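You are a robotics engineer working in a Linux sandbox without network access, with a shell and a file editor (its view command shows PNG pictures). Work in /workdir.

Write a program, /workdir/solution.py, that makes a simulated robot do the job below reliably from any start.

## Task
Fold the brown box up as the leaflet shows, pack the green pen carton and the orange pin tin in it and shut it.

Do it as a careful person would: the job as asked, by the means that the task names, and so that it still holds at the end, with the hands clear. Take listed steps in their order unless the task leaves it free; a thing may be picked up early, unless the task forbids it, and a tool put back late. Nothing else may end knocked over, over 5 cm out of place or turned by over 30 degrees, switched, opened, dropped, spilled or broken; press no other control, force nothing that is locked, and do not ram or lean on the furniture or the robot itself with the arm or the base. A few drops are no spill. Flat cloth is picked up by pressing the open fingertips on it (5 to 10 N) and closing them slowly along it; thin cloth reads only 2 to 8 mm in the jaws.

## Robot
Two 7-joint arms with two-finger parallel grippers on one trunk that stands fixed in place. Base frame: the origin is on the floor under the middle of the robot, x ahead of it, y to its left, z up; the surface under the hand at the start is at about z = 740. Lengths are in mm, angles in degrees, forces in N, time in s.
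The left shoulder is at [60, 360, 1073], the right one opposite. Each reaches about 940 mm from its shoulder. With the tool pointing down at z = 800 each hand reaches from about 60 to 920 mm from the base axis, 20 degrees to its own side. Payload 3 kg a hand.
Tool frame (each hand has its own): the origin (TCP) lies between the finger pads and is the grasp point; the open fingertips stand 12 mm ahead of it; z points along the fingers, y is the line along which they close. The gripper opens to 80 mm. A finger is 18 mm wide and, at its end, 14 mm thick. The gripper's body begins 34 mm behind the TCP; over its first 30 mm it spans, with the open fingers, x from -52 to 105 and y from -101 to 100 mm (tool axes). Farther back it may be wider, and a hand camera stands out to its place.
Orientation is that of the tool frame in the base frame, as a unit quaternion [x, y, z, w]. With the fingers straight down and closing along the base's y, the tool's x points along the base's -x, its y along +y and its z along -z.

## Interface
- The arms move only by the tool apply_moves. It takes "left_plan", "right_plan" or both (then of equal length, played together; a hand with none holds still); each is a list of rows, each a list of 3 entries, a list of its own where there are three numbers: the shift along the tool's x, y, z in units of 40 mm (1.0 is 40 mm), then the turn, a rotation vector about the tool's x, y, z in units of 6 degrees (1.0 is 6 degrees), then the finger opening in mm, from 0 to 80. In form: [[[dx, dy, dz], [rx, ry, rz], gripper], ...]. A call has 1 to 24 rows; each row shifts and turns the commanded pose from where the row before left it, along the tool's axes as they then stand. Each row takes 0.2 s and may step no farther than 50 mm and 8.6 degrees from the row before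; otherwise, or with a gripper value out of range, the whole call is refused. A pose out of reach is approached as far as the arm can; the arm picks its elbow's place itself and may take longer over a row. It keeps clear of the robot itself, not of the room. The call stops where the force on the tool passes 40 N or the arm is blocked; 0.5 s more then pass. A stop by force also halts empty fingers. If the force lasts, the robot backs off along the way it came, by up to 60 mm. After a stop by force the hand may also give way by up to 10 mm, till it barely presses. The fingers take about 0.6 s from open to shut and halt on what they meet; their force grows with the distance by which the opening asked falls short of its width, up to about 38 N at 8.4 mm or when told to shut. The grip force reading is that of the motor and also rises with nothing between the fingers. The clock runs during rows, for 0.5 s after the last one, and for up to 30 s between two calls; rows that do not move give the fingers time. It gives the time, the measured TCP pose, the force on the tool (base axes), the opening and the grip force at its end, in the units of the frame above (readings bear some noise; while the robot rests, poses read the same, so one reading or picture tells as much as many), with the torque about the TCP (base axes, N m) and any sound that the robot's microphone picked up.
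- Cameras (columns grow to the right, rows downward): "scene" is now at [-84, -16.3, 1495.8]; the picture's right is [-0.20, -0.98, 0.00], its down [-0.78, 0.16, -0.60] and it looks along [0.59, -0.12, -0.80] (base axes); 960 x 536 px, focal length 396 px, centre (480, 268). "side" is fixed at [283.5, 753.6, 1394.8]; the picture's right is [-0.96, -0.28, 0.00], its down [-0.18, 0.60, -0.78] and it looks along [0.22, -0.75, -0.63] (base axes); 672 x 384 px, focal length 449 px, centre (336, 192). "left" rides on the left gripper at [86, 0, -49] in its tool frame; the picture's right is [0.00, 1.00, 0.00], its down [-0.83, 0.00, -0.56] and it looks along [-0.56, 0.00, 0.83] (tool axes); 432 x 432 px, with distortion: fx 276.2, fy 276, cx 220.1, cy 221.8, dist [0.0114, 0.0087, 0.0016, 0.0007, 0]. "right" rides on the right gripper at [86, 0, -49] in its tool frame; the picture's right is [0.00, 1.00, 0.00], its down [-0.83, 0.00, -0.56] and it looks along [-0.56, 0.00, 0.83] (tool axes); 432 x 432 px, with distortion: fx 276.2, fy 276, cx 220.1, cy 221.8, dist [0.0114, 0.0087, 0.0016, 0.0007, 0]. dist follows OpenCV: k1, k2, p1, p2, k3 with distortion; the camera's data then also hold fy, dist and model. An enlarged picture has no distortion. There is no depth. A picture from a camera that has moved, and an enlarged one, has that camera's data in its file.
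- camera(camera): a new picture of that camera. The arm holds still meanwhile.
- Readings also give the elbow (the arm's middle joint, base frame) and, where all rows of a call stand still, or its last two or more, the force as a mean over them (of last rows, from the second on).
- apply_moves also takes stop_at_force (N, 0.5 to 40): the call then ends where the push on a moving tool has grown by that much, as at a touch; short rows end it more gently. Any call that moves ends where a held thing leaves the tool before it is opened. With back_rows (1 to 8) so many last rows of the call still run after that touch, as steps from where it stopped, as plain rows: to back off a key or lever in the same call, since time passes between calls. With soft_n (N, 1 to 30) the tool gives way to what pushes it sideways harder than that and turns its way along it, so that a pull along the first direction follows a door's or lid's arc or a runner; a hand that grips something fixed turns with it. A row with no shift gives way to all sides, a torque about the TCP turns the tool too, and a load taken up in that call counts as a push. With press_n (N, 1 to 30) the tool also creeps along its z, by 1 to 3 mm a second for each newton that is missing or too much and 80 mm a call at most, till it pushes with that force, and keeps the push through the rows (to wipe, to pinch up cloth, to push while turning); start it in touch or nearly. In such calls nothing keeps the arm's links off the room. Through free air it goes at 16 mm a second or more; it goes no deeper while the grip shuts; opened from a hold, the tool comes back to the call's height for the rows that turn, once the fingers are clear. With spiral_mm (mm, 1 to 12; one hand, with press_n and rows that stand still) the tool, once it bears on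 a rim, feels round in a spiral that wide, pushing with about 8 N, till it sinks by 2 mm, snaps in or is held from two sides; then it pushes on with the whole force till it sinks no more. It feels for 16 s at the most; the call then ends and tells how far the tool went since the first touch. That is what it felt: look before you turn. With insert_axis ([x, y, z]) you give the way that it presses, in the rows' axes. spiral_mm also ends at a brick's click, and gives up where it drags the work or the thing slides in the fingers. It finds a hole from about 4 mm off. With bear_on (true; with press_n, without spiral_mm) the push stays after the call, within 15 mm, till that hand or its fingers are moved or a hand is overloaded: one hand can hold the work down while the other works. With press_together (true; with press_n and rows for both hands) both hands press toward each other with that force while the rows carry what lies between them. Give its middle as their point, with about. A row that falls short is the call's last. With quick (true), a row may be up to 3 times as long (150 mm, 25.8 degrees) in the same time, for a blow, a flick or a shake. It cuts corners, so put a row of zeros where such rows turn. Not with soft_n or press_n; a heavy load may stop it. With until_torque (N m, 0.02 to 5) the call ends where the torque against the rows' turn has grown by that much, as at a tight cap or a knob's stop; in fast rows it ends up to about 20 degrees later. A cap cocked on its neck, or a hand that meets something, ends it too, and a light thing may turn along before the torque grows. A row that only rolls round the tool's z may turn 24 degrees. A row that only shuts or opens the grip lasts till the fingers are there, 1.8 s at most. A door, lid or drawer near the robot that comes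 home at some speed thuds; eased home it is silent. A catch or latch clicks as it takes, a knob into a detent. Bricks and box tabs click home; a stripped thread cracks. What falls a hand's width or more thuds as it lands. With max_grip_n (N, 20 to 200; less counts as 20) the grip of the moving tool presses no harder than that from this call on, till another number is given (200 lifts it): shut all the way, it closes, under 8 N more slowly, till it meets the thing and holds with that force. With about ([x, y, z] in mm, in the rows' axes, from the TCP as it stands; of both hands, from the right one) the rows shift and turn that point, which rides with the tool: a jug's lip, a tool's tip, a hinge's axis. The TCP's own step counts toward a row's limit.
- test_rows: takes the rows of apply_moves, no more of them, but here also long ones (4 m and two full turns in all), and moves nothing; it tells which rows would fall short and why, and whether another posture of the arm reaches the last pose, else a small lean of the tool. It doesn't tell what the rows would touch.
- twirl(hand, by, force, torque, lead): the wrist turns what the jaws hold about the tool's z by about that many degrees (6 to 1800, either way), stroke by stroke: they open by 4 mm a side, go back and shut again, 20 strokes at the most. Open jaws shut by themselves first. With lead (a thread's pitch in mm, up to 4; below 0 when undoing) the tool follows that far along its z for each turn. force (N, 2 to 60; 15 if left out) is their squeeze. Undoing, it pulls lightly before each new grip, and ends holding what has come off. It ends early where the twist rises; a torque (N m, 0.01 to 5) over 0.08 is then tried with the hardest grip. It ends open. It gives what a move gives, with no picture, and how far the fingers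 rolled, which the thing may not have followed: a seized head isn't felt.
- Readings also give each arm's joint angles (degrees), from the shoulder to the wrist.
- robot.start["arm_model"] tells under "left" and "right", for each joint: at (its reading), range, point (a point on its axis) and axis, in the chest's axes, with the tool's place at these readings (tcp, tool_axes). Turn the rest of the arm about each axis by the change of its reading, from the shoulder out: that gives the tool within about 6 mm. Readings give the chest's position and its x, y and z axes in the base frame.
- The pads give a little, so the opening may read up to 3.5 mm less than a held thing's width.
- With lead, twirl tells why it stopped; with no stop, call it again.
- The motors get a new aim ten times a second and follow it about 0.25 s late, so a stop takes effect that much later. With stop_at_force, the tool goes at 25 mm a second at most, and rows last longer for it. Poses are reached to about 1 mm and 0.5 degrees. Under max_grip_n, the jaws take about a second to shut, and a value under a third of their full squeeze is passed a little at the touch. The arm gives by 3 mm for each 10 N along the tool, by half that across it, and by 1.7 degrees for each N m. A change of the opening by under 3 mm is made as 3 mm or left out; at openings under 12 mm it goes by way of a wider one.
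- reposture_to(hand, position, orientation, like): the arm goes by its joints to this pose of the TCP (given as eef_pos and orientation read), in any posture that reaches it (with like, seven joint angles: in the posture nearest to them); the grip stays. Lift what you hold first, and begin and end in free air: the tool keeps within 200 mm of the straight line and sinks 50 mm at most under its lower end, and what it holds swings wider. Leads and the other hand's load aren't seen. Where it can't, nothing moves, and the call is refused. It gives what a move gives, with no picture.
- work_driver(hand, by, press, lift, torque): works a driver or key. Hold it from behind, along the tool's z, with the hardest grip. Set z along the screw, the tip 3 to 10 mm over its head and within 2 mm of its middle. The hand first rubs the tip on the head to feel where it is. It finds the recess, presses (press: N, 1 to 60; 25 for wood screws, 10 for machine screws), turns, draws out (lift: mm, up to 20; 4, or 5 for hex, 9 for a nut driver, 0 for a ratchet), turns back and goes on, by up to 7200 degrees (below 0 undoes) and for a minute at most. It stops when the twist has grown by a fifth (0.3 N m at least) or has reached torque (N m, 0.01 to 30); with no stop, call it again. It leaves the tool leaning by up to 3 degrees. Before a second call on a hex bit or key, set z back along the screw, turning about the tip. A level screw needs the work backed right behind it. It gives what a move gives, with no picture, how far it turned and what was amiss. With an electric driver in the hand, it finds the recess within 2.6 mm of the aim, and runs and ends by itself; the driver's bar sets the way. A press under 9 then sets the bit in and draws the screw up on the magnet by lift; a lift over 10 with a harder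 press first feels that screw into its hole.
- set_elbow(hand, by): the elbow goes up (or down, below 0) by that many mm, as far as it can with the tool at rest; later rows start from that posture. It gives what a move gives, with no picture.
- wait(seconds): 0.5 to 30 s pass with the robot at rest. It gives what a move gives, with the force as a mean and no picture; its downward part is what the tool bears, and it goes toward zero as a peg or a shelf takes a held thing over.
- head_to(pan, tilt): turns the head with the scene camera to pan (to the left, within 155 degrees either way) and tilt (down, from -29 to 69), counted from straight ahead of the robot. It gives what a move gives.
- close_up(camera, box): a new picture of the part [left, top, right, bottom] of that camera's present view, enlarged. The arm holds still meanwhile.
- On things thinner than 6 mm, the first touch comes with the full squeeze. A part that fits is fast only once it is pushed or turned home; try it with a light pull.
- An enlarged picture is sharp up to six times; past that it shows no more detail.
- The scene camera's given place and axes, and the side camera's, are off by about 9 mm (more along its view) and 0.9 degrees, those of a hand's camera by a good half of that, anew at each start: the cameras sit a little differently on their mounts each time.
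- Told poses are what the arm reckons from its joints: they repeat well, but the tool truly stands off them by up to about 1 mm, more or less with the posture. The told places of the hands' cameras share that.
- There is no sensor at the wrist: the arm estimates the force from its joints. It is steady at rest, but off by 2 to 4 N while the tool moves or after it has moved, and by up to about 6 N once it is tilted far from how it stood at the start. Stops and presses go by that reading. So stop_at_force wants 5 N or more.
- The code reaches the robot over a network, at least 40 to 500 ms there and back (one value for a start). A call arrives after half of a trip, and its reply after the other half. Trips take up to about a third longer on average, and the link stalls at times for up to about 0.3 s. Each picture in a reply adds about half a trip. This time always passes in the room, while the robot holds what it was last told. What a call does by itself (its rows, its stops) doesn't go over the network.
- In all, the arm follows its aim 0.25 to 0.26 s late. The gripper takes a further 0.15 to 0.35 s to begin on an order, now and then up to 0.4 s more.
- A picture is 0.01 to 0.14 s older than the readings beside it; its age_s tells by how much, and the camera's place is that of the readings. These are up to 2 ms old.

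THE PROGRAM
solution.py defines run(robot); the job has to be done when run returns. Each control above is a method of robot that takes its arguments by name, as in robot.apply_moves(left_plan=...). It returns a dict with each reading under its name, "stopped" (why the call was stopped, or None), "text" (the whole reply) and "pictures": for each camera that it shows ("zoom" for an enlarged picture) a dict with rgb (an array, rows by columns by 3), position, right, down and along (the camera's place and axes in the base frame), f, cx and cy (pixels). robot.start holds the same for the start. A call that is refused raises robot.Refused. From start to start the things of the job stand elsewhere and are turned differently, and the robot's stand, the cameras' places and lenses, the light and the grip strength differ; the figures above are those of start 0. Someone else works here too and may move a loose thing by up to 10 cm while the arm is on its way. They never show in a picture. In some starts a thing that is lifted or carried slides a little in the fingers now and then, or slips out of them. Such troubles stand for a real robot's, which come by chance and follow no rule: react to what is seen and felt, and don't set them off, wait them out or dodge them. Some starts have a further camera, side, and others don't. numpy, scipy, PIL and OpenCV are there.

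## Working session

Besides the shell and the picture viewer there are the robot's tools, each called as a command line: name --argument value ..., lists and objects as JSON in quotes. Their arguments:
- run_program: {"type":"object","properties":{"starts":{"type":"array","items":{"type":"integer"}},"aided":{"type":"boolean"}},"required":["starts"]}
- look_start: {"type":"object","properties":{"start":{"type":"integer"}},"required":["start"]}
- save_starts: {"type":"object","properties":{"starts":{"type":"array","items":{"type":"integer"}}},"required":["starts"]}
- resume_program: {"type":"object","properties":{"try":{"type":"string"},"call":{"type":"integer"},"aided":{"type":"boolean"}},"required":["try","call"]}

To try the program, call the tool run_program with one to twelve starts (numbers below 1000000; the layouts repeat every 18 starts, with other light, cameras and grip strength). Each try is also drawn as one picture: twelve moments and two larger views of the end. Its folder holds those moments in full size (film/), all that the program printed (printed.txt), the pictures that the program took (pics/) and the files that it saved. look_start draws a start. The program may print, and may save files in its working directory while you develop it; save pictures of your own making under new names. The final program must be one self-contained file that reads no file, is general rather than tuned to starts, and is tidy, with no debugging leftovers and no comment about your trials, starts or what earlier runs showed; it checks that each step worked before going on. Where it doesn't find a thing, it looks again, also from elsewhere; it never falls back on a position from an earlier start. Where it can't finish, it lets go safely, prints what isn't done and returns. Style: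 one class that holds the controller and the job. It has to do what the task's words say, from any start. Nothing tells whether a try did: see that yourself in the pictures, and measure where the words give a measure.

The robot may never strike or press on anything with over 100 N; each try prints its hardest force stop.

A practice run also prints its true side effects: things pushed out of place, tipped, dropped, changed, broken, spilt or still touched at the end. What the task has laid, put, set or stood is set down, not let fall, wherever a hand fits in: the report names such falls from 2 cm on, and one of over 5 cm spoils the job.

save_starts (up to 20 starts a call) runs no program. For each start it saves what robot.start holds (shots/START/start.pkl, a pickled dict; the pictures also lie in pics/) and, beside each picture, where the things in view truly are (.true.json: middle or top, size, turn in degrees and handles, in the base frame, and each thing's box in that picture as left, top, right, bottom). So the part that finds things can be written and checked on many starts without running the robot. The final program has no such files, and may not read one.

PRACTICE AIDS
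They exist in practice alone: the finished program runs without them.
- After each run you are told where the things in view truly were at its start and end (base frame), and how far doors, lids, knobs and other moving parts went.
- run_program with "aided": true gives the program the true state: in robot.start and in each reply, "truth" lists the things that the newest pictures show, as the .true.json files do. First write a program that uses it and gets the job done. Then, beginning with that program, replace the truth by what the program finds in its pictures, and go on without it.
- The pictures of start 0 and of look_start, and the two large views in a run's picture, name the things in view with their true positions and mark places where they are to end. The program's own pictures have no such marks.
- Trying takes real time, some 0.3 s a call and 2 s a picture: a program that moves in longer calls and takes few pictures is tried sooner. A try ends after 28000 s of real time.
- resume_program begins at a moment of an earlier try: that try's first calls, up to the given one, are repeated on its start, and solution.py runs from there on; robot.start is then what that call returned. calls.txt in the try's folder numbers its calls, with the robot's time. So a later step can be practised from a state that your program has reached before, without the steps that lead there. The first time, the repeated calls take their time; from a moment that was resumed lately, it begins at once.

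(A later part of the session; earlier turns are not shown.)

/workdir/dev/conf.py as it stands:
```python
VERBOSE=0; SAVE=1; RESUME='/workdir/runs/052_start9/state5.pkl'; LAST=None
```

```bash
cd /workdir; cat src/e_fold.py; cat dev/log.py; ls runs/054_start9
```

```text
    # ------------------------------------------------------------ folding

    def insist(self, what, step, tries=4):
        """Repeats a step until it reports that it worked."""
        for _ in range(tries):
            try:
                if step():
                    return
            except InterruptedError:
                self.withdraw()
        raise RuntimeError(f"{what} failed")

    def take_hold(self, hand, position, turn, opening=80, *names):
        """Puts one hand down on the card, then measures the box with the other."""
        other = HANDS[hand == "left"]
        for _ in range(3):
            place = self.place
            if other in self.working:
                self.hop(other, np.array([0, 290 if other == "left" else -160, 200]), ACROSS[other])
            self.hold(hand, np.array(position, float), turn, opening)
            self.look(other, *names)
            if hand in self.working and np.abs((self.place - place) * (1, 1, 2)).max() < 10:
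                return
        raise RuntimeError("the box can't be held")

    def push_edge(self, hand, edge, out, turn, want):
        """Pushes the closed fingers against a flat card's edge till they lag by about so much.

        Returns where they are told to be, and the lag.
        """
        aim, lag = edge + out * THICK, 0.0
        self.hop(hand, aim + out * 5 + 8 * EZ, turn, 0, over=80)
        level = self.touch(hand, 0.3) - 0.1
        if level < -1.5:  # beyond the table's edge: the card gives the height
            self.move(hand, *(self.at(aim + out * shift + 9 * EZ, turn) for shift in (5, -10)), step=8)
            level = max(self.touch(hand, CARD) - 2.1, -1.0)
            self.move(hand, *(self.at(aim + out * shift + 7 * EZ, turn) for shift in (-10, 5)), step=8)
        aim[2] = level
        self.move(hand, self.at(aim + out * 5, turn), step=2)
        for _ in range(3):
            aim = aim - out * min(8, 1.5 * (want - lag))
            self.move(hand, self.at(aim, turn), step=2)
            lag = (self.tip(hand, measured=True)[0] - aim) @ out
            if lag > 0.8 * want:
                break
        return aim, lag

    def lift(self, hand, name, turn):
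        """Raises a flat panel by friction on its edge, far enough for a fingertip to get under it."""
        part = PANELS[name]
        turn = rot(part.axis, -2) @ turn
        aim, lag = self.push_edge(hand, part.hinge + part.out * part.length, part.out, turn, 5.3)
        radius = part.out * (part.length - lag)
        pivot = aim - THICK * part.out - radius
        path = [(pivot + rot(part.axis, angle) @ radius + rot(part.axis, angle / 4) @ part.out * THICK,
                 rot(part.axis, angle / 4) @ turn) for angle in (1.5, 3, 5, *range(8, 41, 4))]
        self.move(hand, *(self.at(*point) for point in path), hold=2)
        position, leaning = path[-1]
        self.move(hand, self.at(position + rot(part.axis, 40) @ part.out * (lag + 5), leaning),
                  self.at([*(aim + part.out * 13)[:2], position[2] + 5], turn), step=8)

    def fold(self, hand, name, top, shift=(0, 0, 0), opening=0):
        """Bends a raised panel over to an angle and holds it there till the crease has set."""
        part, turn = PANELS[name], ACROSS[hand]
        hinge = part.hinge + shift + CARD / 2 * EZ
        lead = part.out * (THICK if part.out[0] else WIDE / 2)

        def arc(angles, grip):
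            for angle in angles:
                along, normal = rot(part.axis, angle) @ part.out, rot(part.axis, angle) @ EZ
                edge = hinge + along * (part.length - grip * (angle < 60)) - CARD / 2 * normal
                position = edge - 12 * (EZ if angle < 90 else along) + lead
                position[2] = max(position[2], 3 + 0.65 * (angle - 6) if angle < 60 else 0)
                yield self.at(position, turn)

        self.hop(hand, hinge + CARD / 2 * EZ + part.out * (part.length + 6) + lead, turn, opening)
        self.move(hand, *arc([*range(6, top, 7), top], 2), step=8)
        self.wait(5)
        self.move(hand, *arc(range(top, int(top * 0.43), -12), 0), step=14)

    def stand_up(self, hand, name, enough, top, turn, **how):
        """Lifts and folds a panel until it stays up by enough."""
        for _ in range(4):
            if self.angle[name] > enough:
                break
            if self.angle[name] < 10:
                self.lift(hand, name, turn)
            else:
                self.fold(hand, name, top, **how)
            self.look(hand, name)
        return self.angle[name] > enough

    def fold_side(self, side):
        name = f"{side} side"
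        self.make_room(name)
        self.take_hold("left", (-52 * SIDES[side], 95, CARD), ALONG, 80, name)
        return self.stand_up("right", name, 80, 155, ACROSS["right"], shift=(0, -75, 0))

    def fold_ear(self, hand, side, end):
        """Hooks an ear inward with one finger, then pinches it to its side wall till the crease has set."""
        name, k, m, turn = f"{side} {end} ear", SIDES[side], ENDS[end], ACROSS[hand]

        def at(x, y, opening=70, height=27, turn=turn):
            """The outer finger's pad, x inward from the ear's hinge and y toward the box's middle."""
            return self.at(np.array([k * (HALF_X - x - opening / 2), m * (78.3 - y), height]), turn)

        if self.angle[name] < 45:
            leaning = rot(EY, 3 * k) @ turn
            self.hop(hand, np.array([k * (HALF_X - 9), m * 120.3, 17]), leaning, 70)
            self.move(hand, *(at(x, y, 70, 17, leaning) for x, y in ((0, -42), (18, -42), (34, -34), (42, -20), (42, -10))),
                      step=10)
            self.move(hand, at(20, -40), at(0, -74), step=14)
        else:
            self.hop(hand, np.array([k * (HALF_X - 35), m * 152.3, 27]), turn, 70)
        self.move(hand, at(-42, -74), at(-42, -30), at(-38, 0), at(-36, 12), step=14)
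        self.move(hand, at(-12, 20, 36), opening=36, step=4)
        pinch = 19 if end == "front" else 14
        self.move(hand, at(-2, 24, pinch), opening=pinch, step=4)
        self.wait(4)
        self.move(hand, at(-3, 24, 40), opening=40, step=7)
        self.move(hand, at(-4, 24), opening=70, step=8)
        self.move(hand, at(-12, 24), at(-12, 24, height=85), step=25)
        self.look(hand, name)

    def fold_ears(self, end):
        names = [f"{side} {end} ear" for side in SIDES]
        if end == "front":
            self.make_room("front")
            self.take_hold("left", (0, 148, CARD), ALONG, 80, *names)
        else:
            self.make_room("back ears")
            self.take_hold("right", WALL_TOP, ACROSS["right"], 80, *names)
        for side, name in zip(SIDES, names):
            if self.angle[name] < 72:
                self.fold_ear("right" if end == "front" else "left", side, end)
        return all(self.angle[name] >= 72 for name in names)

    def front_stand(self, y, z, tilt, opening, leading=False):
        """The right hand in the plane of the front wall's roll: its outer finger's pad, or its inner finger's back."""
        turn = rot(EX, tilt)
        shift = -(opening / 2 + THICK) if leading else opening / 2
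        return self.at(np.array([0, y, z]) + shift * turn @ EY, turn @ ALONG)

    def on_inner_wall(self, wall, curl, radius, opening):
        """The right hand's leading fingertip on the inner wall, with the front wall raised and its top curled so far."""
        slope, tilt = wall + curl, 24
        _, y, z = (np.array([0, -HALF_Y, CARD / 2]) + WALL * ray(180 - wall) + 6.8 * ray(180 - wall - curl / 3)
                   + radius * ray(180 - slope) + CARD / 2 * ray(270 - slope))
        return self.front_stand(y, z + THICK * max(0, ray(slope + tilt - 180)[2]), tilt, opening, leading=True)

    def lift_front_wall(self):
        """Raises the front wall's three panels by friction on the far edge, which sets the first crease."""
        length = -PANELS["inner wall"].solid[:, 1].min() - HALF_Y
        aim, lag = self.push_edge("right", -(HALF_Y + length) * EY, -EY, rot(EX, -2) @ ALONG, 3.4)
        pivot = aim[1] + THICK + length - lag

        def at(radius, angle, tilt):
            _, y, z = radius * ray(180 - angle)
            return self.front_stand(pivot + y, aim[2] + z, tilt, 0, leading=True)

        radius = length - lag
        self.move("right", *(at(radius, angle, 0.35 * angle - 2) for angle in (1, 2, 3, 5, *range(8, 45, 4))))
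        self.wait(2)
        self.move("right", at(radius, 36, 11), at(radius + 10, 28, 11), self.front_stand(-215, 25, 5, 0, True), step=12)

    def curl_front_wall(self):
        """Bends the inner wall up with a low, flat push, which sets its own crease, then raises the front wall."""
        self.hop("right", np.array([0, -222, 12]), ALONG, 0, over=25)
        self.move("right", *(self.front_stand(y, z, tilt, 0, leading=True) for y, z, tilt in (
            (-203, 6, 6), (-194, 7, 6), (-192, 13, 8), (-191, 21, 10), (-187, 29, 13), (-180, 33, 15), (-170, 34, 17),
            (-150, 33, 23), (-138, 29, 24), (-132, 23, 24))), step=5)
        self.wait(3)
        self.move("right", *(self.on_inner_wall(wall, curl, 18, 0)
                             for wall, curl in ((8, 103), (20, 90), (35, 80), (50, 76), (65, 74), (80, 72))), step=5)
        self.wait(2)
        self.move("right", *(self.on_inner_wall(wall, 60, 20, 0) for wall in (60, 40, 25)), step=10)

    def roll_front_wall(self):
        """Pushes the curled wall upright, then its inner wall down behind the ears, between the two fingers."""
        curl = np.clip(self.angle["wall top"] + self.angle["inner wall"] + 12, 62, 112)
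        self.hop("right", np.array([0, -185, 40]), rot(EX, 24) @ ALONG, 44)
        self.move("right", *(self.on_inner_wall(*point, 44) for point in (
            (25, curl - 6, 20), (45, curl - 4, 20), (65, curl, 24), (80, curl, 32), (83, curl, 48),
            (84, max(85, curl), 48), (85, max(100, curl), 48))), step=6)
        for y, z, tilt, opening in ((-85, 33, 20, 44), (-84, 29, 10, 41), (-84, 26, 0, 35)):
            self.move("right", self.front_stand(y, z, tilt, opening), opening=opening, step=3, turn=2.5, hold=1)

    def seat_front_wall(self):
        """Pinches the doubled wall, presses it down with the palm and rocks it till both tabs click home."""
        def at(y, z):
            return self.at(np.array([0, y, z]), ALONG)

        for y, opening in ((-70.5, 29), (-74, 22), (-76, 14), (-78, 8), (-78, 0)):
            with suppress(InterruptedError):
                self.move("right", at(y, 25), opening=opening, step=2, hold=2)
        for depth in (6, 5, 4):
            with suppress(InterruptedError):
                self.move("right", at(-78, 15), at(-78, depth), opening=0, step=1.5, hold=1)
            with suppress(InterruptedError):
                self.move("right", at(-78, 14), opening=6, step=3, hold=2)
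                self.aim["right"] = self.tcp("right")
                self.move("right", *(at(y, depth + 1) for y in (-78, -82, -74, -82, -74, -78)), step=1.5)
            if self.clicks >= 2:
                break
        self.move("right", at(-78, 14), step=3)
        self.grip("right", 40)
        if self.clicks < 2:
            self.move("right", at(-70, 14), at(-70, 3), step=1, hold=2)

    def fold_front_wall(self):
        name = "front wall"
        self.make_room("front")
        self.take_hold("left", (0, 148, CARD), ALONG, 80, name)
        if self.angle[name] < 22:
            self.lift_front_wall()
            self.curl_front_wall()
            self.look("right", name)
        if self.angle[name] < 22:
            return False
        if self.angle[name] < 80:
            self.roll_front_wall()
        else:
            self.hop("right", np.array([0, -70, 26]), ALONG, 40)
        self.seat_front_wall()
        self.look("right", name)
        if self.clicks < 2 or self.angle[name] < 80:
            return False
        self.angle.update({part: 90.0 for part in PANELS if part.endswith((name, "top", "inner wall", "side", "front ear"))})
        return True

    def pinch_front_wall(self):
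        self.hop("right", np.array([0, -78, 28]), ALONG, 40)
        self.grip("right", 0)
        if not 6 < self.now["right_opening"] < 14:
            raise InterruptedError("the front wall isn't in the fingers")

    def hold_lid(self, name):
        self.make_room(name)
        self.take_hold("right", (0, 156, CARD + 2.1), rot(EX, 14) @ ACROSS["right"], 70, name)

    def fold_flap(self):
        """The flap stays short of square, as its spring against the front wall is what keeps the lid shut."""
        self.hold_lid("lid flap")
        return self.stand_up("left", "lid flap", 50, 112, ALONG, opening=50)

    def fold_wing(self, side):
        name = f"{side} lid wing"
        self.hold_lid(name)
        return self.stand_up("left", name, 86, 165, ACROSS["left"], shift=(0, 8, 0))

    def behind_lid(self, angle, opening):
        """The left hand, leaning back, with the back of its leading finger on the lid's outer face."""
        turn = rot(EX, -30) @ ALONG
        if angle <= 60:
            point = 209 * ray(angle) + 15 * turn[:, 2]
        else:
            wall = min(angle, 100) - np.clip((angle - 60) / 2, 0, 10)
            inset = 15 + (max(0, angle - 100) * 0.9 if opening else 0)
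            point = WALL * ray(wall) + (LID + 0.8 - inset) * ray(angle) + CARD / 2 * ray(angle - 90)
        return self.at(point + [0, HALF_Y, CARD / 2] + turn[:, 1] * (opening / 2 + THICK), turn)

    def get_behind_lid(self, angle, opening):
        goal = np.linalg.inv(frame(self.place)) @ self.behind_lid(angle, opening)
        position, turn = goal[:3, 3] + TIP * goal[:3, 2], goal[:3, :3]
        self.hop("left", position + 60 * EY, turn, opening, over=200)
        self.move("left", self.at(position, turn), step=20)

    def fold_back_wall(self):
        """Lifts the lid by its flap, then pushes it upright from behind, while the other hand holds the tray."""
        def on_flap(angle, off=0):
            tilt = angle * 45 / 70 - 10
            return self.at((WALL + LID + min(angle / 4, 3)) * ray(angle) + (14 + off) * ray(90 + tilt)
                           + [0, HALF_Y, CARD / 2], rot(EX, tilt) @ ALONG)

        self.make_room("lid")
        self.park("left")
        self.look("right", "back wall")
        self.pinch_front_wall()
        self.look("left", "back wall")
        if self.angle["back wall"] < 15:
            self.hop("left", np.array([0, 289.7, 90]), ALONG, 56)
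            self.move("left", on_flap(0, 50), on_flap(0), step=12)
            self.grip("left", 0)
            self.move("left", *(on_flap(angle) for angle in range(0, 71, 5)), step=18)
            self.wait(3)
            self.move("left", *(on_flap(angle) for angle in range(70, 34, -5)), step=18)
            self.grip("left", 56)
            self.move("left", on_flap(35, 60))
        self.get_behind_lid(20, 0)
        self.move("left", *(self.behind_lid(angle, 0) for angle in range(25, 111, 5)), step=20)
        self.wait(3)
        self.move("left", *(self.behind_lid(angle, 0) for angle in range(105, 19, -5)), step=20)
        self.move("left", frame(self.place) @ pose(50 * EY) @ np.linalg.inv(frame(self.place)) @ self.aim["left"])
        self.park("left")
        self.grip("right", 40)
        self.look("right", "back wall")
        return self.angle["back wall"] > 25

    def astride_lid(self, angle, gap=1):
        """The open left hand with one finger behind the back wall and the other pressing the lid to an angle."""
        turn, slope = rot(EX, -30) @ ALONG, np.radians(180 - angle)
        y = HALF_Y + CARD / 2 + gap - 80 * turn[1, 1]
        z = max(WALL + CARD / 2 + CARD / 2 / np.cos(slope) + (HALF_Y - y + back * turn[1, 1]) * np.tan(slope)
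                + back * turn[2, 1] for back in (0, THICK))
        return self.at(np.array([0, y, z]) + 40 * turn[:, 1], turn)

    def on_flap(self, lid, flap, lean, radius=29, off=0):
        """The right hand's fingertips against the flap's outer face."""
        turn = rot(EX, lean) @ ACROSS["right"]
        return self.at([0, HALF_Y - off, WALL + CARD / 2] + LID * ray(lid) + radius * ray(lid + flap)
                       + CARD / 2 * ray(lid + flap - 90) + WIDE / 2 * turn[:, 0], turn)

    def shut(self):
        """Brings the lid over, tucks its flap in behind the front wall and presses the lid home."""
        self.make_room("lid")
        self.look("right", "back wall", "lid")
        turn = rot(EX, 45) @ ACROSS["right"]
        self.hold("right", WALL_TOP - WIDE / 2 * turn[:, 0], turn, 60, depth=5, over=100)
        first = int(max(20, self.angle["back wall"] + self.angle["lid"] - 8))
        self.get_behind_lid(first, 80)
        self.move("left", *(self.behind_lid(angle, 80) for angle in range(first, 101, 5)), step=18)
        self.move("left", *(self.behind_lid(angle, 80) for angle in range(max(first, 103), 143, 3)),
                  self.astride_lid(143), step=10)
        position, turn = self.tip("right")
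        self.move("right", self.at(position + 7 * EZ, turn), self.at(position + [0, -50, 10], turn), step=10)
        self.move("left", *(self.astride_lid(angle) for angle in (146, 150, 155, 159)), step=4)
        self.move("right", self.on_flap(159, 45, 40, off=45), self.on_flap(159, 45, 40, off=15), step=15)
        self.move("right", *(self.on_flap(159, flap, max(25, 53.5 - 0.3 * flap)) for flap in range(45, 109, 9)), step=4)
        self.play({"left": [self.astride_lid(angle) for angle in range(160, 168)],
                   "right": [self.on_flap(160 + i, 108, 25, 29 - i / 2) for i in range(8)]}, step=3)
        position, turn = self.tip("right")
        self.move("right", self.at(position + [0, -12, 2], turn), self.at(position + [0, -60, 20], turn), step=8)
        self.move("left", *(self.astride_lid(angle) for angle in range(168, 183, 2)), step=3)
        self.wait(3)
        self.move("left", self.astride_lid(180, 3), self.astride_lid(170, 6), self.astride_lid(150, 20), step=5)
        self.park("left")
        self.angle.update({"back wall": 89.0, "lid": 91.0, "lid flap": 86.0})
        self.look("right", "lid", "back wall")
        return self.angle["back wall"] > 80 and self.angle["back wall"] + self.angle["lid"] > 172

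    # ------------------------------------------------------------ the job

    def steps(self):
        steps = [("finding the blank", self.find_blank), ("surveying the table", self.survey)]
        steps += [(f"folding the {side} side up", lambda side=side: self.fold_side(side)) for side in SIDES]
        steps += [("folding the front ears in", lambda: self.fold_ears("front")),
                  ("rolling the front wall over them", self.fold_front_wall),
                  ("folding the back ears in", lambda: self.fold_ears("back")),
                  ("folding the lid's flap", self.fold_flap)]
        steps += [(f"folding the lid's {side} wing", lambda side=side: self.fold_wing(side)) for side in SIDES]
        steps += [("folding the back wall up", self.fold_back_wall)]
        steps += [(f"packing the {name}", lambda name=name: self.pack(name)) for name in GOODS]
        return steps + [("shutting the lid", self.shut)]

    def run(self):
        steps = self.steps()
        try:
            while steps:
                self.insist(*steps[0])
                steps.pop(0)
            self.park(*HANDS)
            print("The box is folded, packed and shut.")
        except (RuntimeError, InterruptedError, self.robot.Refused) as trouble:
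            self.withdraw()
            print(f"Stopped: {trouble}. Not done: {'; '.join(what for what, _ in steps)}.")


def run(robot):
    BoxJob(robot).run()


import pickle, time, traceback, os
np.set_printoptions(precision=1, suppress=True, linewidth=220)
RESUME = None
LAST = None
exec(open('/workdir/dev/conf.py').read())
def truth_pose(tr):
    b=tr['brown box']; pts=[((0,0),b['centre'][:2])]
    for n,p in {'back wall':(0,81.5),'front wall':(0,-81.5),'left side':(-91.5,0),'right side':(91.5,0),'lid':(0,136.6),'lid flap':(0,289.7)}.items():
        if n in tr and tr[n]['pivot'][2]<743 and abs(tr.get('back wall',{'now':0})['now'] if 'lid' in n else 0)<2: pts.append((p,tr[n]['pivot'][:2]))
    if len(pts)<3: return np.r_[b['centre'][:2],b['yaw']]
    A=np.array([p for p,_ in pts],float);B=np.array([p for _,p in pts],float);a=A-A.mean(0);c=B-B.mean(0)
    t=np.arctan2((a[:,0]*c[:,1]-a[:,1]*c[:,0]).sum(),(a*c).sum());R=rot(EZ,np.degrees(t))[:2,:2]
    return np.r_[B.mean(0)-R@A.mean(0),np.degrees(t)]
def short(n): return ''.join(w[0] for w in n.split()).upper()
class Logged(BoxJob):
    def __init__(s,robot):
        super().__init__(robot); s.n=0; s.T={}; s.fresh={}; s.depth=0; s.f=open('log.txt','w',buffering=1); s.views=[]; s.first=0; s.npic=0
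        if RESUME:
            d=pickle.load(open(RESUME,'rb')); s.__dict__.update(d)
    def log(s,*a): print('%4d %6.1f'%(s.n,s.now.get('t',0)),'  '*s.depth+' '.join(map(str,a)),file=s.f)
    def call(s,control,**k):
        s.n+=1
        try: r=super().call(control,**k)
        except s.robot.Refused as e:
            s.n-=1; s.log('REFUSED',control,str(e)[:200]); raise
        if r.get('truth'):
            s.fresh={t['name'].replace('brown box ',''):t for t in r['truth']}; s.T.update(s.fresh)
        x=[l for l in r['text'].split('\n') if l and not l.startswith(('t:','left_','right_','chest','head ','left joints','right joints','stopped in row','stops so far'))]
        if control!='camera' and x: s.log('!',' | '.join(x)[:260])
        if r.get('stopped'): s.log('STOP',r['stopped'][:80],[np.round(r[h+'_contact_force']).tolist() for h in HANDS])
        if control=='reposture_to': s.log('posture',k['hand'],np.round(r[k['hand']+'_joint angles']))
        if control=='camera': s.views.append((s.n,k['camera'],r['pictures'][k['camera']],s.fresh,s.place.copy(),dict(s.angle)))
        return r
    def play(s,paths,**k):
        r=super().play(paths,**k)
        if s.fresh and 'brown box' in s.fresh:
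            cur={n:t['now'] for n,t in s.fresh.items() if n in s.angle}; last=s.__dict__.setdefault('lastang',{})
            ch={n:a for n,a in cur.items() if abs(a-last.get(n,0))>2.5}; last.update(ch); b=s.fresh['brown box']; bp=np.r_[b['centre'][:2],b['yaw'],b['tilt']]
            moved=np.abs(bp-s.__dict__.get('lastpos',bp*0)).max()>1.5
            if moved: s.lastpos=bp
            if ch or moved: s.log('~',' '.join('%s=%.0f'%(short(n),a) for n,a in sorted(ch.items())),bp if moved else '')
        for h in paths:
            d,a=apart(s.aim[h],s.tcp(h)); F=np.array(s.now[h+'_contact_force'])
            if d>3.5 or a>2.5 or np.linalg.norm(F)>8 or VERBOSE:
                s.log('.',h[0],'cmd',s.tip(h)[0],'off',s.tip(h,True)[0]-s.tip(h)[0],'a%.1f'%a,'F',np.round(rot(EZ,-s.place[2])@F),'o',s.now[h+'_opening'],*(['j',np.round(s.now[h+'_joint angles'])] if d>3.5 and np.linalg.norm(F)<6 else []))
        return r
    def state(s):
        o='est %s '%s.place+' '.join('%s=%.0f'%(short(n),a) for n,a in s.angle.items() if abs(a)>.5)
        if 'brown box' in s.fresh:
            o+=' | err %s '%(s.place-truth_pose(s.fresh))+' '.join('%s=%.0f'%(short(n),t['now']) for n,t in s.fresh.items() if n in s.angle and (abs(t['now']-s.angle[n])>3))
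        return o
    def match(s,view,names=()):
        r=super().match(view,names); s.log('match',view.camera,r,s.state()); return r
    def spot(s,view,name):
        p,w=super().spot(view,name); t=s.fresh.get(name)
        s.log('spot',view.camera,name[-3:],p,w,*(['true',t['centre'],t['yaw']] if t else [])); return p,w
    def route(s,first):
        r=super().route(first); last=None; o=[]
        for n,p in r.items():
            if p is not last: o.append(str(np.round(p)))
            o.append('%s%.0f'%(short(n),s.margin(n,p))); last=p
        s.log('route',*o); return r
    def steps(s):
        out=[]
        for i,(w,f) in enumerate(super().steps()):
            def g(i=i,w=w,f=f):
                d={k:v for k,v in s.__dict__.items() if k not in('robot','now','f','views')}; d['first']=i; d['depth']=0
                if not os.path.exists(f'state{i}.pkl'): pickle.dump(d,open(f'state{i}.pkl','wb'))
                s.log(f'==== {i} {w}'); r=f(); s.log('=>',r,s.state()); return r
            out.append((w,g))
        return out[s.first:LAST]
def wrap(name):
    old=getattr(BoxJob,name)
    def new(s,*a,**k):
        s.log('>',name,*[x for x in a if isinstance(x,(str,int,float)) or (isinstance(x,(np.ndarray,list,tuple)) and np.ndim(x)==1)]); s.depth+=1
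        try: r=old(s,*a,**k)
        except InterruptedError as e: s.log('interrupted:',str(e)[:70]); raise
        finally: s.depth-=1
        if r is not None and name in('push_edge','touch','lift_front_wall'): s.log('  =',r)
        return r
    setattr(Logged,name,new)
for _n in 'withdraw hold push_edge lift fold fold_ear drag pick put put_aside lift_front_wall curl_front_wall roll_front_wall seat_front_wall pinch_front_wall search'.split(): wrap(_n)
def run(robot):
    j=Logged(robot)
    try: j.run()
    except Exception: print(traceback.format_exc()[-1500:])
    j.log('mount',j.mount)
    if SAVE: pickle.dump(j.views,open('views.pkl','wb'))
    print('calls',j.n,'t',j.now.get('t'))
calls.txt
film
film.png
log.txt
pics
printed.txt
solution.py
state10.pkl
state11.pkl
state12.pkl
state13.pkl
state5.pkl
state6.pkl
state7.pkl
state8.pkl
state9.pkl
views.pkl
```

View /workdir/runs/054_start9/film.png

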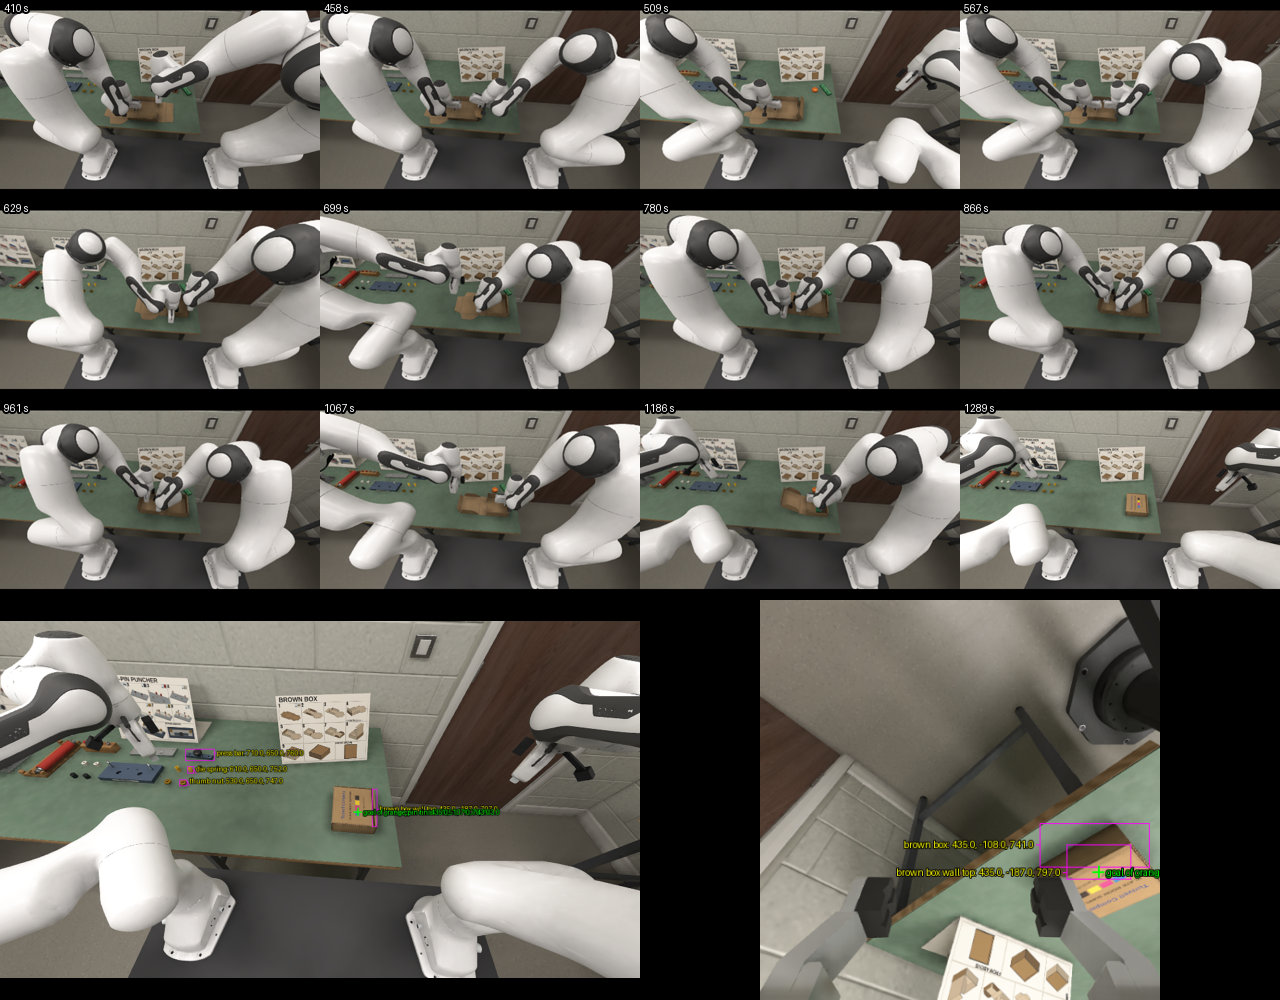

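```bash
cd /workdir; ls runs/054_start9/film runs/054_start9/pics | head -80; cat runs/054_start9/printed.txt; nproc; sed -n 1,60p sim.py
```

```text
runs/054_start9/film:
00_410s.png
01_458s.png
02_509s.png
03_567s.png
04_629s.png
05_699s.png
06_780s.png
07_866s.png
08_961s.png
09_1067s.png
10_1186s.png
11_1289s.png

runs/054_start9/pics:
252_right.json
252_right.png
259_right.json
259_right.png
278_right.json
278_right.png
302_right.json
302_right.png
328_right.json
328_right.png
339_right.json
339_right.png
346_left.json
346_left.png
360_left.json
360_left.png
374_left.json
374_left.png
381_left.json
381_left.png
391_left.json
391_left.png
398_left.json
398_left.png
405_left.json
405_left.png
415_left.json
415_left.png
424_left.json
424_left.png
433_left.json
433_left.png
440_left.json
440_left.png
450_left.json
450_left.png
459_left.json
459_left.png
467_left.json
467_left.png
476_left.json
476_left.png
483_left.json
483_left.png
491_left.json
491_left.png
500_left.json
500_left.png
508_left.json
508_left.png
517_left.json
517_left.png
524_left.json
524_left.png
532_left.json
532_left.png
543_left.json
543_left.png
551_left.json
551_left.png
555_right.json
555_right.png
562_left.json
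562_left.png
585_right.json
The box is folded, packed and shut.
calls 603 t 1288.6
2
"""Own rough model of the blank and two floating hands, for designing motions."""
import numpy as np, mujoco, cv2
from scipy.spatial.transform import Rotation as Rot
from scipy.spatial import ConvexHull
exec(open('/workdir/dev/lib0.py').read().split('class Dev')[0]); exec(open('/workdir/dev/kin.py').read())
def rect(x0,x1,y0,y1): return [(x0,y0),(x1,y0),(x1,y1),(x0,y1)]
PAN={'floor':(None,None,None,0,[rect(-91.5,91.5,-73,81.5),rect(-91.5,91.5,-81.5,-77.5),rect(-32.5,32.5,-77.5,-73),rect(69,91.5,-77.5,-73),rect(-91.5,-69,-77.5,-73)]),
 'front wall':('floor',(0,-81.5),(-1,0),186,[rect(-93,93,-136.6,-81.5)]),
 'wall top':('front wall',(0,-136.6),(-1,0),178,[rect(-89,89,-143.4,-136.6)]),
 'inner wall':('wall top',(0,-143.4),(-1,0),174,[rect(-87,87,-196.3,-143.4),rect(34,68,-199.3,-196.3),rect(-68,-34,-199.3,-196.3)]),
 'back wall':('floor',(0,81.5),(1,0),183,[rect(-91.5,91.5,81.5,136.6)]),
 'lid':('back wall',(0,136.6),(1,0),174,[rect(-87,87,136.6,289.7)]),
 'lid flap':('lid',(0,289.7),(1,0),164,[[(-82,289.7),(82,289.7),(70.5,335.5),(-70.5,335.5)]])}
for n,g in(('left',-1),('right',1)):
    PAN[n+' side']=('floor',(g*91.5,0),(0,-g),157,[rect(g*91.5,g*146.7,-78.3,78.3)])
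    for m,k in(('front',-1),('back',1)):
        PAN[f'{n} {m} ear']=(n+' side',(g*120,k*78.3),(k,0),70,[[(g*x,k*y) for x,y in[(94.5,78.3),(145,78.3),(145,117),(135,137),(94.5,137)]]])
    PAN[n+' lid wing']=('lid',(g*87,200),(0,-g),139,[[(g*x,y) for x,y in[(87,142),(100,145),(112,152),(123,164),(130,178),(134.5,193),(134.5,263),(87,281)]]])
def boxv(x0,x1,y0,y1,z0,z1): return [(x,y,z) for x in(x0,x1) for y in(y0,y1) for z in(z0,z1)]
HAND={'body':boxv(-21,21,-100,100,-34,-35)+boxv(-32,32,-101,101,-60,-100),'blk':boxv(-52,-30,-15,15,-44,-95),
 'cam':[(89,y,-41.5) for y in(-13,13)]+[(105,y,-61) for y in(-13,13)]+[(68,y,-56) for y in(-13,13)]+[(84,y,-76) for y in(-13,13)],
 'wrist':[(44*np.cos(a),44*np.sin(a),z) for a in np.arange(8)*np.pi/4 for z in(-100,-230)]}
FING={'tip':boxv(-8.75,8.75,0,14.5,-5,12.3),'shank':boxv(-8.75,8.75,1.5,14.5,-5,-5.1)+boxv(-10.5,10.5,4,26,-33,-34)}
class Refused(Exception): pass
class Local:
    Refused=Refused
    def __init__(s,x=500,y=80,yaw=0,mu=.5,muf=1.15,mut=.4,k=4.0,angles=None,kin=True,goods=((402,-390,144),(562,-385,0)),latch=True):
        s.meshes={}; s.kin=kin; s.latch=latch
        def geom(name,V,**a):
            V=np.array(V,float)/1000; V=V[ConvexHull(V).vertices]; s.meshes[name]=V
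            lo,hi=V.min(0),V.max(0); at=' '.join(f'{k}="{v}"' for k,v in a.items())
            if len(V)==8 and all(np.all((np.abs(V[:,i]-lo[i])<1e-9)|(np.abs(V[:,i]-hi[i])<1e-9)) for i in range(3)):
                return f'<geom name="{name}" type="box" pos="{" ".join(map(str,(lo+hi)/2))}" size="{" ".join(map(str,(hi-lo)/2))}" {at}/>'
            assets.append(f'<mesh name="{name}" vertex="{" ".join(map(str,V.ravel()))}"/>'); return f'<geom name="{name}" type="mesh" mesh="{name}" {at}/>'
        assets=[]
        def body(n):
            par,pv,ax,L,polys=PAN[n]
            t=f'<body name="{n}"'+(f' pos="{x/1000} {y/1000} .7415" euler="0 0 {yaw}"><freejoint/>' if par is None else f'><joint name="{n}" pos="{pv[0]/1000} {pv[1]/1000} 0" axis="{ax[0]} {ax[1]} 0" range="-100 172" stiffness="{k*L/1000}" damping="{k*L/1000*.03}" armature="2e-5" frictionloss="1e-5" solreffriction=".002 1" solimpfriction=".9999 .9999 .001"/>')
            for i,p in enumerate(polys): t+=geom(f'{n}:{i}',[(a,b,z) for a,b in p for z in(-1.5,1.5)],density=165,friction=f'{mu} 0 0')
            return t+''.join(body(c) for c in PAN if PAN[c][0]==n)+'</body>'
        w=body('floor'); act=''; eq=''
        s.cmd={'left':pose([533,156,980],DOWN),'right':pose([535,-237,1013],DOWN)}
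        s.j={'left':np.array([16.2,1.2,7.1,131.6,-.1,47.1,23.7]),'right':np.array([9.1,-5.6,5.3,134.3,.7,51.3,14.])}
        for h in HANDS:
            w+=f'<body name="{h}" gravcomp="1" pos="{" ".join(map(str,s.cmd[h][:3,3]/1000))}" quat="0 0 1 0"><freejoint name="{h}"/><inertial pos="0 0 0" mass="3" diaginertia=".03 .03 .03"/>'
            for n,V in HAND.items(): w+=geom(f'{h}/{n}',V,friction=f'{muf} 0 0')
            for f,g in(('p',1),('m',-1)):
                w+=f'<body gravcomp="1"><joint name="{h}{f}" type="slide" axis="0 {g} 0" range="0 .04" damping="150" armature="1"/>'
                for n,V in FING.items(): w+=geom(f'{h}/{n}{f}',np.array(V)*[1,g,1],mass=.02,friction=f'{muf} 0 0',contype=2 if h=='left' else 4,conaffinity=5 if h=='left' else 3)
                w+='</body>'; act+=f'<position joint="{h}{f}" kp="9000" forcerange="-35 35"/>'
            w+='</body>'; eq+=f'<joint joint1="{h}p" joint2="{h}m" solref=".004 1"/>'
        for (n,V,m),(gx,gy,ga) in zip((('green pen carton',boxv(-70,70,-21,21,-9,9),.04),('orange pin tin',[(27*np.cos(a),27*np.sin(a),z) for a in np.arange(16)*np.pi/8 for z in(-9,9)],.04)),goods):
            w+=f'<body name="{n}" pos="{gx/1000} {gy/1000} .749" euler="0 0 {ga}"><freejoint/>'+geom(n,V,mass=m,friction='.5 0 0')+'</body>'
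        xml=f'<mujoco><option timestep=".001" integrator="implicitfast" cone="elliptic" impratio="10"/><default><geom solref=".004 1" solimp=".95 .99 .001"/></default><asset>{"".join(assets)}</asset><worldbody><geom name="table" type="plane" size="2 2 .1" pos="0 0 .74" friction="{mut} 0 0"/>{w}</worldbody><actuator>{act}</actuator><equality>{eq}</equality></mujoco>'
        s.m=m=mujoco.MjModel.from_xml_string(xml); s.d=d=mujoco.MjData(m)
        s.names=[n for n in PAN if n!='floor']; s.qa=np.array([m.joint(n).qposadr[0] for n in s.names]); s.da=np.array([m.joint(n).dofadr[0] for n in s.names]); s.k0=np.array([m.joint(n).stiffness[0] for n in s.names])
        s.ja=np.array([m.joint(n).id for n in s.names]); s.amax=np.array([(angles or {}).get(n,0)/.62+6 for n in s.names])
        for n,a in (angles or {}).items(): d.qpos[m.joint(n).qposadr[0]]=np.radians(a); m.qpos_spring[m.joint(n).qposadr[0]]=np.radians(a)/1.113
        s.grip={h:80. for h in HANDS}; s.aim=dict(s.cmd); s.F={h:np.zeros(3) for h in HANDS}
        for h in HANDS: d.qpos[m.joint(h+'p').qposadr[0]]=d.qpos[m.joint(h+'m').qposadr[0]]=.04
```

```bash
cd /workdir; sed -n 60,140p sim.py; cat t_fw.py; cat t_loc.py | head -70; cat b.sh ed.py
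```

```text
        for h in HANDS: d.qpos[m.joint(h+'p').qposadr[0]]=d.qpos[m.joint(h+'m').qposadr[0]]=.04
        s.hb={h:(m.body(h).id,m.joint(h).qposadr[0],m.joint(h).dofadr[0]) for h in HANDS}
        s.gb={n:m.geom(n).bodyid[0] for n in s.meshes}; s.hull={n:ConvexHull(V) for n,V in s.meshes.items()}
        s.frames=[]; s.touch={}; s.minclear=(999,); s.warn=set(); s.clicked=False
        mujoco.mj_forward(m,d); s.run(.1); s.start=s.read()
    def at(s,h):
        q=s.d.qpos[s.hb[h][1]:][:7]; return pose(q[:3]*1000,Rot.from_quat(q[[4,5,6,3]]).as_matrix())
    def run(s,T,to=None,stop=None):
        m,d=s.m,s.d; n=int(round(T/.004)); A=dict(s.aim); to=to or {}
        W={h:Rot.from_matrix(A[h][:3,:3].T@to[h][:3,:3]).as_rotvec() if h in to else np.zeros(3) for h in HANDS}
        Q={h:Rot.from_matrix(A[h][:3,:3]).as_quat()[[3,0,1,2]] for h in HANDS}; e=np.zeros(3); f6=np.zeros(6)
        for i in range(n):
            u=(i+1)/n
            for k,h in enumerate(HANDS):
                b,qa,va=s.hb[h]; p=A[h][:3,3]+(to[h][:3,3]-A[h][:3,3])*u if h in to else A[h][:3,3]
                v=(to[h][:3,3]-A[h][:3,3])/1000/T if h in to else 0
                q=Q[h].copy(); mujoco.mju_quatIntegrate(q,W[h],u); mujoco.mju_subQuat(e,q,d.qpos[qa+3:qa+7])
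                F=2600*(p/1000-d.qpos[qa:qa+3]); s.F[h]=-F
                d.qfrc_applied[va:va+3]=F+150*(v-d.qvel[va:va+3]); d.qfrc_applied[va+3:va+6]=34*e+1.8*(W[h]/T-d.qvel[va+3:va+6])
                d.ctrl[2*k:2*k+2]+=np.clip(s.grip[h]/2000-d.ctrl[2*k],-.0003,.0003) if d.time>0 else .04
            mujoco.mj_step(m,d,4)
            a=np.degrees(d.qpos[s.qa]); r=np.degrees(m.qpos_spring[s.qa])
            for bound,tau in((8+.5*np.abs(a),.1),(5.3+.44*np.abs(a),3.)): r+=(np.clip(r,a-bound,a+bound)-r)*.004/tau
            s.amax=np.maximum(s.amax,np.abs(a)); kk=s.k0*16/np.maximum(16,8+.5*s.amax)*(1+.0015*s.amax); m.jnt_stiffness[s.ja]=kk; m.dof_damping[s.da]=kk*.03
            m.qpos_spring[s.qa]=np.radians(r); m.dof_frictionloss[s.da]=kk*np.radians(np.abs(r))*.113+1e-5
            if s.latch and not s.clicked and np.all(np.abs(a[:3]-90)<[5,11,12]) and abs(a[:3].sum()-270)<2:
                s.clicked=True; s.heard='heard: click, click'
            if s.clicked:
                m.qpos_spring[s.qa[:3]]=np.pi/2
                m.jnt_stiffness[s.ja[:3]]=5; m.dof_damping[s.da[:3]]=.05
            if i%10==0:
                for c in range(d.ncon):
                    g=sorted(m.geom(x).name for x in d.contact[c].geom); t=[x for x in g if '/' in x]
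                    if t and(len(t)==2 or 'tip' not in t[0]):
                        mujoco.mj_contactForce(m,d,c,f6); key=' x '.join(x.split(':')[0] for x in g); s.touch[key]=max(s.touch.get(key,0),round(float(f6[0]),1))
            if any(np.linalg.norm(s.F[h]-(stop[1][h] if stop else 0))>(stop[0] if stop else 40) for h in to):
                for h in HANDS: s.aim[h]=s.cmd[h]=s.at(h)
                return True
        s.aim.update(to)
    def read(s,stopped=None):
        d,m=s.d,s.m; r={'t':d.time,'stopped':stopped,'text':(stopped or '')+s.heard,'pictures':{}}
        s.heard=''
        for h in HANDS:
            T=s.at(h); r.update({h+'_eef_pos':T[:3,3].round(1).tolist(),h+'_orientation':Rot.from_matrix(T[:3,:3]).as_quat().tolist(),h+'_contact_force':s.F[h].round(1).tolist(),h+'_opening':round(2000*d.qpos[m.joint(h+'p').qposadr[0]],1),h+'_gripper_force':round(-d.actuator_force[0 if h=='left' else 2],1),h+'_joint angles':s.j[h].round(1).tolist()})
        r['truth']=[]
        for n,b in(('brown box','floor'),('green pen carton',)*2,('orange pin tin',)*2):
            R=d.body(b).xmat.reshape(3,3); r['truth'].append(dict(name=n,centre=(d.body(b).xpos*1000).round().tolist(),yaw=round(np.degrees(np.arctan2(R[1,0],R[0,0]))),tilt=round(np.degrees(np.arccos(min(1,R[2,2]))))))
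        r['truth']+=[dict(name='brown box '+n,now=round(float(np.degrees(d.qpos[a])),1)) for n,a in zip(s.names,s.qa)]
        return r
    def track(s):
        if not s.kin: return
        for h in HANDS:
            s.j[h],ok=ik(h,s.cmd[h],s.j[h],8)
            if not ok: s.warn.add(h+' out of reach')
            mg=np.minimum(s.j[h]-LIM[:,0],LIM[:,1]-s.j[h])
            if mg.min()<4: s.warn.add(f'{h} joint {mg.argmin()+1} at limit')
        s.minclear=min(s.minclear,clear(s.j['left'],s.j['right']))
    def apply_moves(s,left_plan=None,right_plan=None,stop_at_force=None,**k):
        P={h:p for h,p in(('left',left_plan),('right',right_plan)) if p}; stop=(stop_at_force,dict(s.F)) if stop_at_force else None
        for i in range(len(next(iter(P.values())))):
            T=.2
            for h,p in P.items():
                sh,tu,g=p[i]; sh=np.array(sh)*40; assert np.linalg.norm(sh)<=50 and np.linalg.norm(tu)*6<=(24 if abs(tu[0])+abs(tu[1])+np.abs(sh).sum()<1e-3 else 8.6) and 0<=g<=80
                s.cmd[h]=s.cmd[h]@pose(sh,Rot.from_rotvec(np.array(tu)*6,degrees=True).as_matrix()); s.grip[h]=g
                if stop: T=max(T,np.linalg.norm(sh)/25)
            s.track()
            if s.run(T,{h:s.cmd[h] for h in P},stop): s.run(.5); return s.read('stopped: force')
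            if s.film and int(s.d.time/s.film)>len(s.frames)-s.f0: s.snap()
        s.run(.7); return s.read()
    film=0; f0=0; heard=''
    def wait(s,seconds): s.run(seconds); return s.read()
    def reposture_to(s,hand,position,orientation,like=None):
        T=pose(position,Rot.from_quat(orientation).as_matrix()); s.cmd[hand]=T; s.run(2.5,{hand:T}); s.run(.5)
        s.j[hand]=ik(hand,T,like if like is not None else s.j[hand])[0]; return s.read()
    def report(s):
        if s.touch or s.warn or s.minclear[0]<15: print('      touches',s.touch,s.warn or '','clear %.0f'%s.minclear[0],*s.minclear[1:])
        s.touch={}; s.warn=set(); s.minclear=(999,)
    def snap(s,tag=''):
        d=s.d; fl=d.body('floor'); R=fl.xmat.reshape(3,3); B=pose(fl.xpos*1000,rot(EZ,np.degrees(np.arctan2(R[1,0],R[0,0])))); tris=[]
        for n,V in s.meshes.items():
            if 'wrist' in n: continue
from t_loc import *
def trial(side=88,ear=90,err=(0,0,0),quiet=True,seat=False,**k):
    r=sim.Local(500,80,0,angles={**{f'{x} side':side for x in SIDES},**{f'{x} front ear':ear for x in SIDES}},kin=False,**k); j=L(r); j.working={'left','right'}; j.quiet=True; j.sync()
    j.hold('left',np.array([0,148,CARD]),ALONG); j.quiet=quiet; j.place=j.place+err; o=[]; peak=[0,0]
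    old=r.run
    def run(*a,**k):
        x=old(*a,**k)
        if len(o)==2: peak[0]=max(peak[0],round(np.linalg.norm(r.F['right']))); peak[1]=max(peak[1],round(np.degrees(r.d.joint('left front ear').qpos[0])))
        return x
    r.run=run
    def note(): a=j.ang(); o.append([round(a[n]) for n in('front wall','wall top','inner wall','left front ear','left side')])
    try:
        for f in (j.lift_front_wall,j.curl_front_wall,j.roll_front_wall)+((j.seat_front_wall,) if seat else ()): f(); note()
    except InterruptedError: o.append('stop')
    print(side,ear,err,k,*o,j.clicks,peak,flush=True); return r
def go(k): trial(**k)
if __name__=='__main__':
    from multiprocessing import Pool
    Pool(2).map(go,[{},dict(ear=80),dict(ear=108),dict(side=78),dict(side=83,ear=80),dict(side=83,ear=100),dict(err=(0,2.5,0)),dict(err=(0,-2.5,0)),dict(muf=1.),dict(muf=1.6),dict(k=6.),dict(k=2.8),dict(mu=.9),dict(err=(3,0,1))],1)
import sys,numpy as np
import sim
exec(open('solution.py').read())
np.set_printoptions(precision=1,suppress=True,linewidth=200)
def short(n): return ''.join(w[0] for w in n.split()).upper()
class L(BoxJob):
    quiet=False
    def ang(s): return {t['name'][10:]:t['now'] for t in s.now['truth'] if 'now' in t}
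    def play(s,paths,**k):
        try: return super().play(paths,**k)
        finally:
            a=s.ang(); last=s.__dict__.setdefault('last',{}); ch={n:v for n,v in a.items() if abs(v-last.get(n,0))>2.5}; last.update(ch); h=list(paths)[-1]
            if not s.quiet:
                print('%5.1f'%s.now['t'],h[0],s.tip(h)[0],np.round(s.now[h+'_contact_force']),' '.join('%s=%.0f'%(short(n),v) for n,v in ch.items()),s.now['text']); s.robot.snap(); s.robot.report()
    def sync(s):
        b=s.now['truth'][0]; s.place=np.array([*b['centre'][:2],b['yaw']],float); s.angle.update(s.ang())
    def look(s,*a): s.sync()
def front(side=83,ear=97,err=(0,0,0),quiet=False,**k):
    r=sim.Local(500,80,0,angles={**{f'{x} side':side for x in SIDES},**{f'{x} front ear':ear for x in SIDES}},kin=False,**k); j=L(r); j.working={'left','right'}; j.quiet=True; j.sync()
    j.hold('left',np.array([0,148,CARD]),ALONG); j.quiet=quiet; j.place=j.place+err
    try:
        j.lift('right','inner wall',ALONG); j.roll_front_wall(); a=j.ang(); print(side,ear,err,k,[round(a[n]) for n in('front wall','wall top','inner wall','left front ear','left side')],end=' '); j.seat_front_wall()
    except InterruptedError: print('stop')
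    a=j.ang(); print(j.clicks,[round(a[n]) for n in('front wall','wall top','inner wall','left front ear','left side')]); return r
if __name__=='__main__':
    r=front(); sim.draw(r.frames[4:24],'m0.png',views=((180,0),),centre=(0,-110,55),scale=1.3,size=(300,200),cols=4)
#!/bin/sh
# b.sh [dev files]: builds solution.py
cat src/a_model.py src/b_move.py src/c_see.py src/d_room.py src/e_fold.py "$@" > solution.py
python -m py_compile solution.py
import glob
def sub(a,b,n=1):
    hit=[p for p in glob.glob('/workdir/src/*.py') if a in open(p).read()]
    assert len(hit)==1,(len(hit),a[:70]); t=open(hit[0]).read(); assert n==0 or t.count(a)==n,(t.count(a),a[:70]); open(hit[0],'w').write(t.replace(a,b))
```

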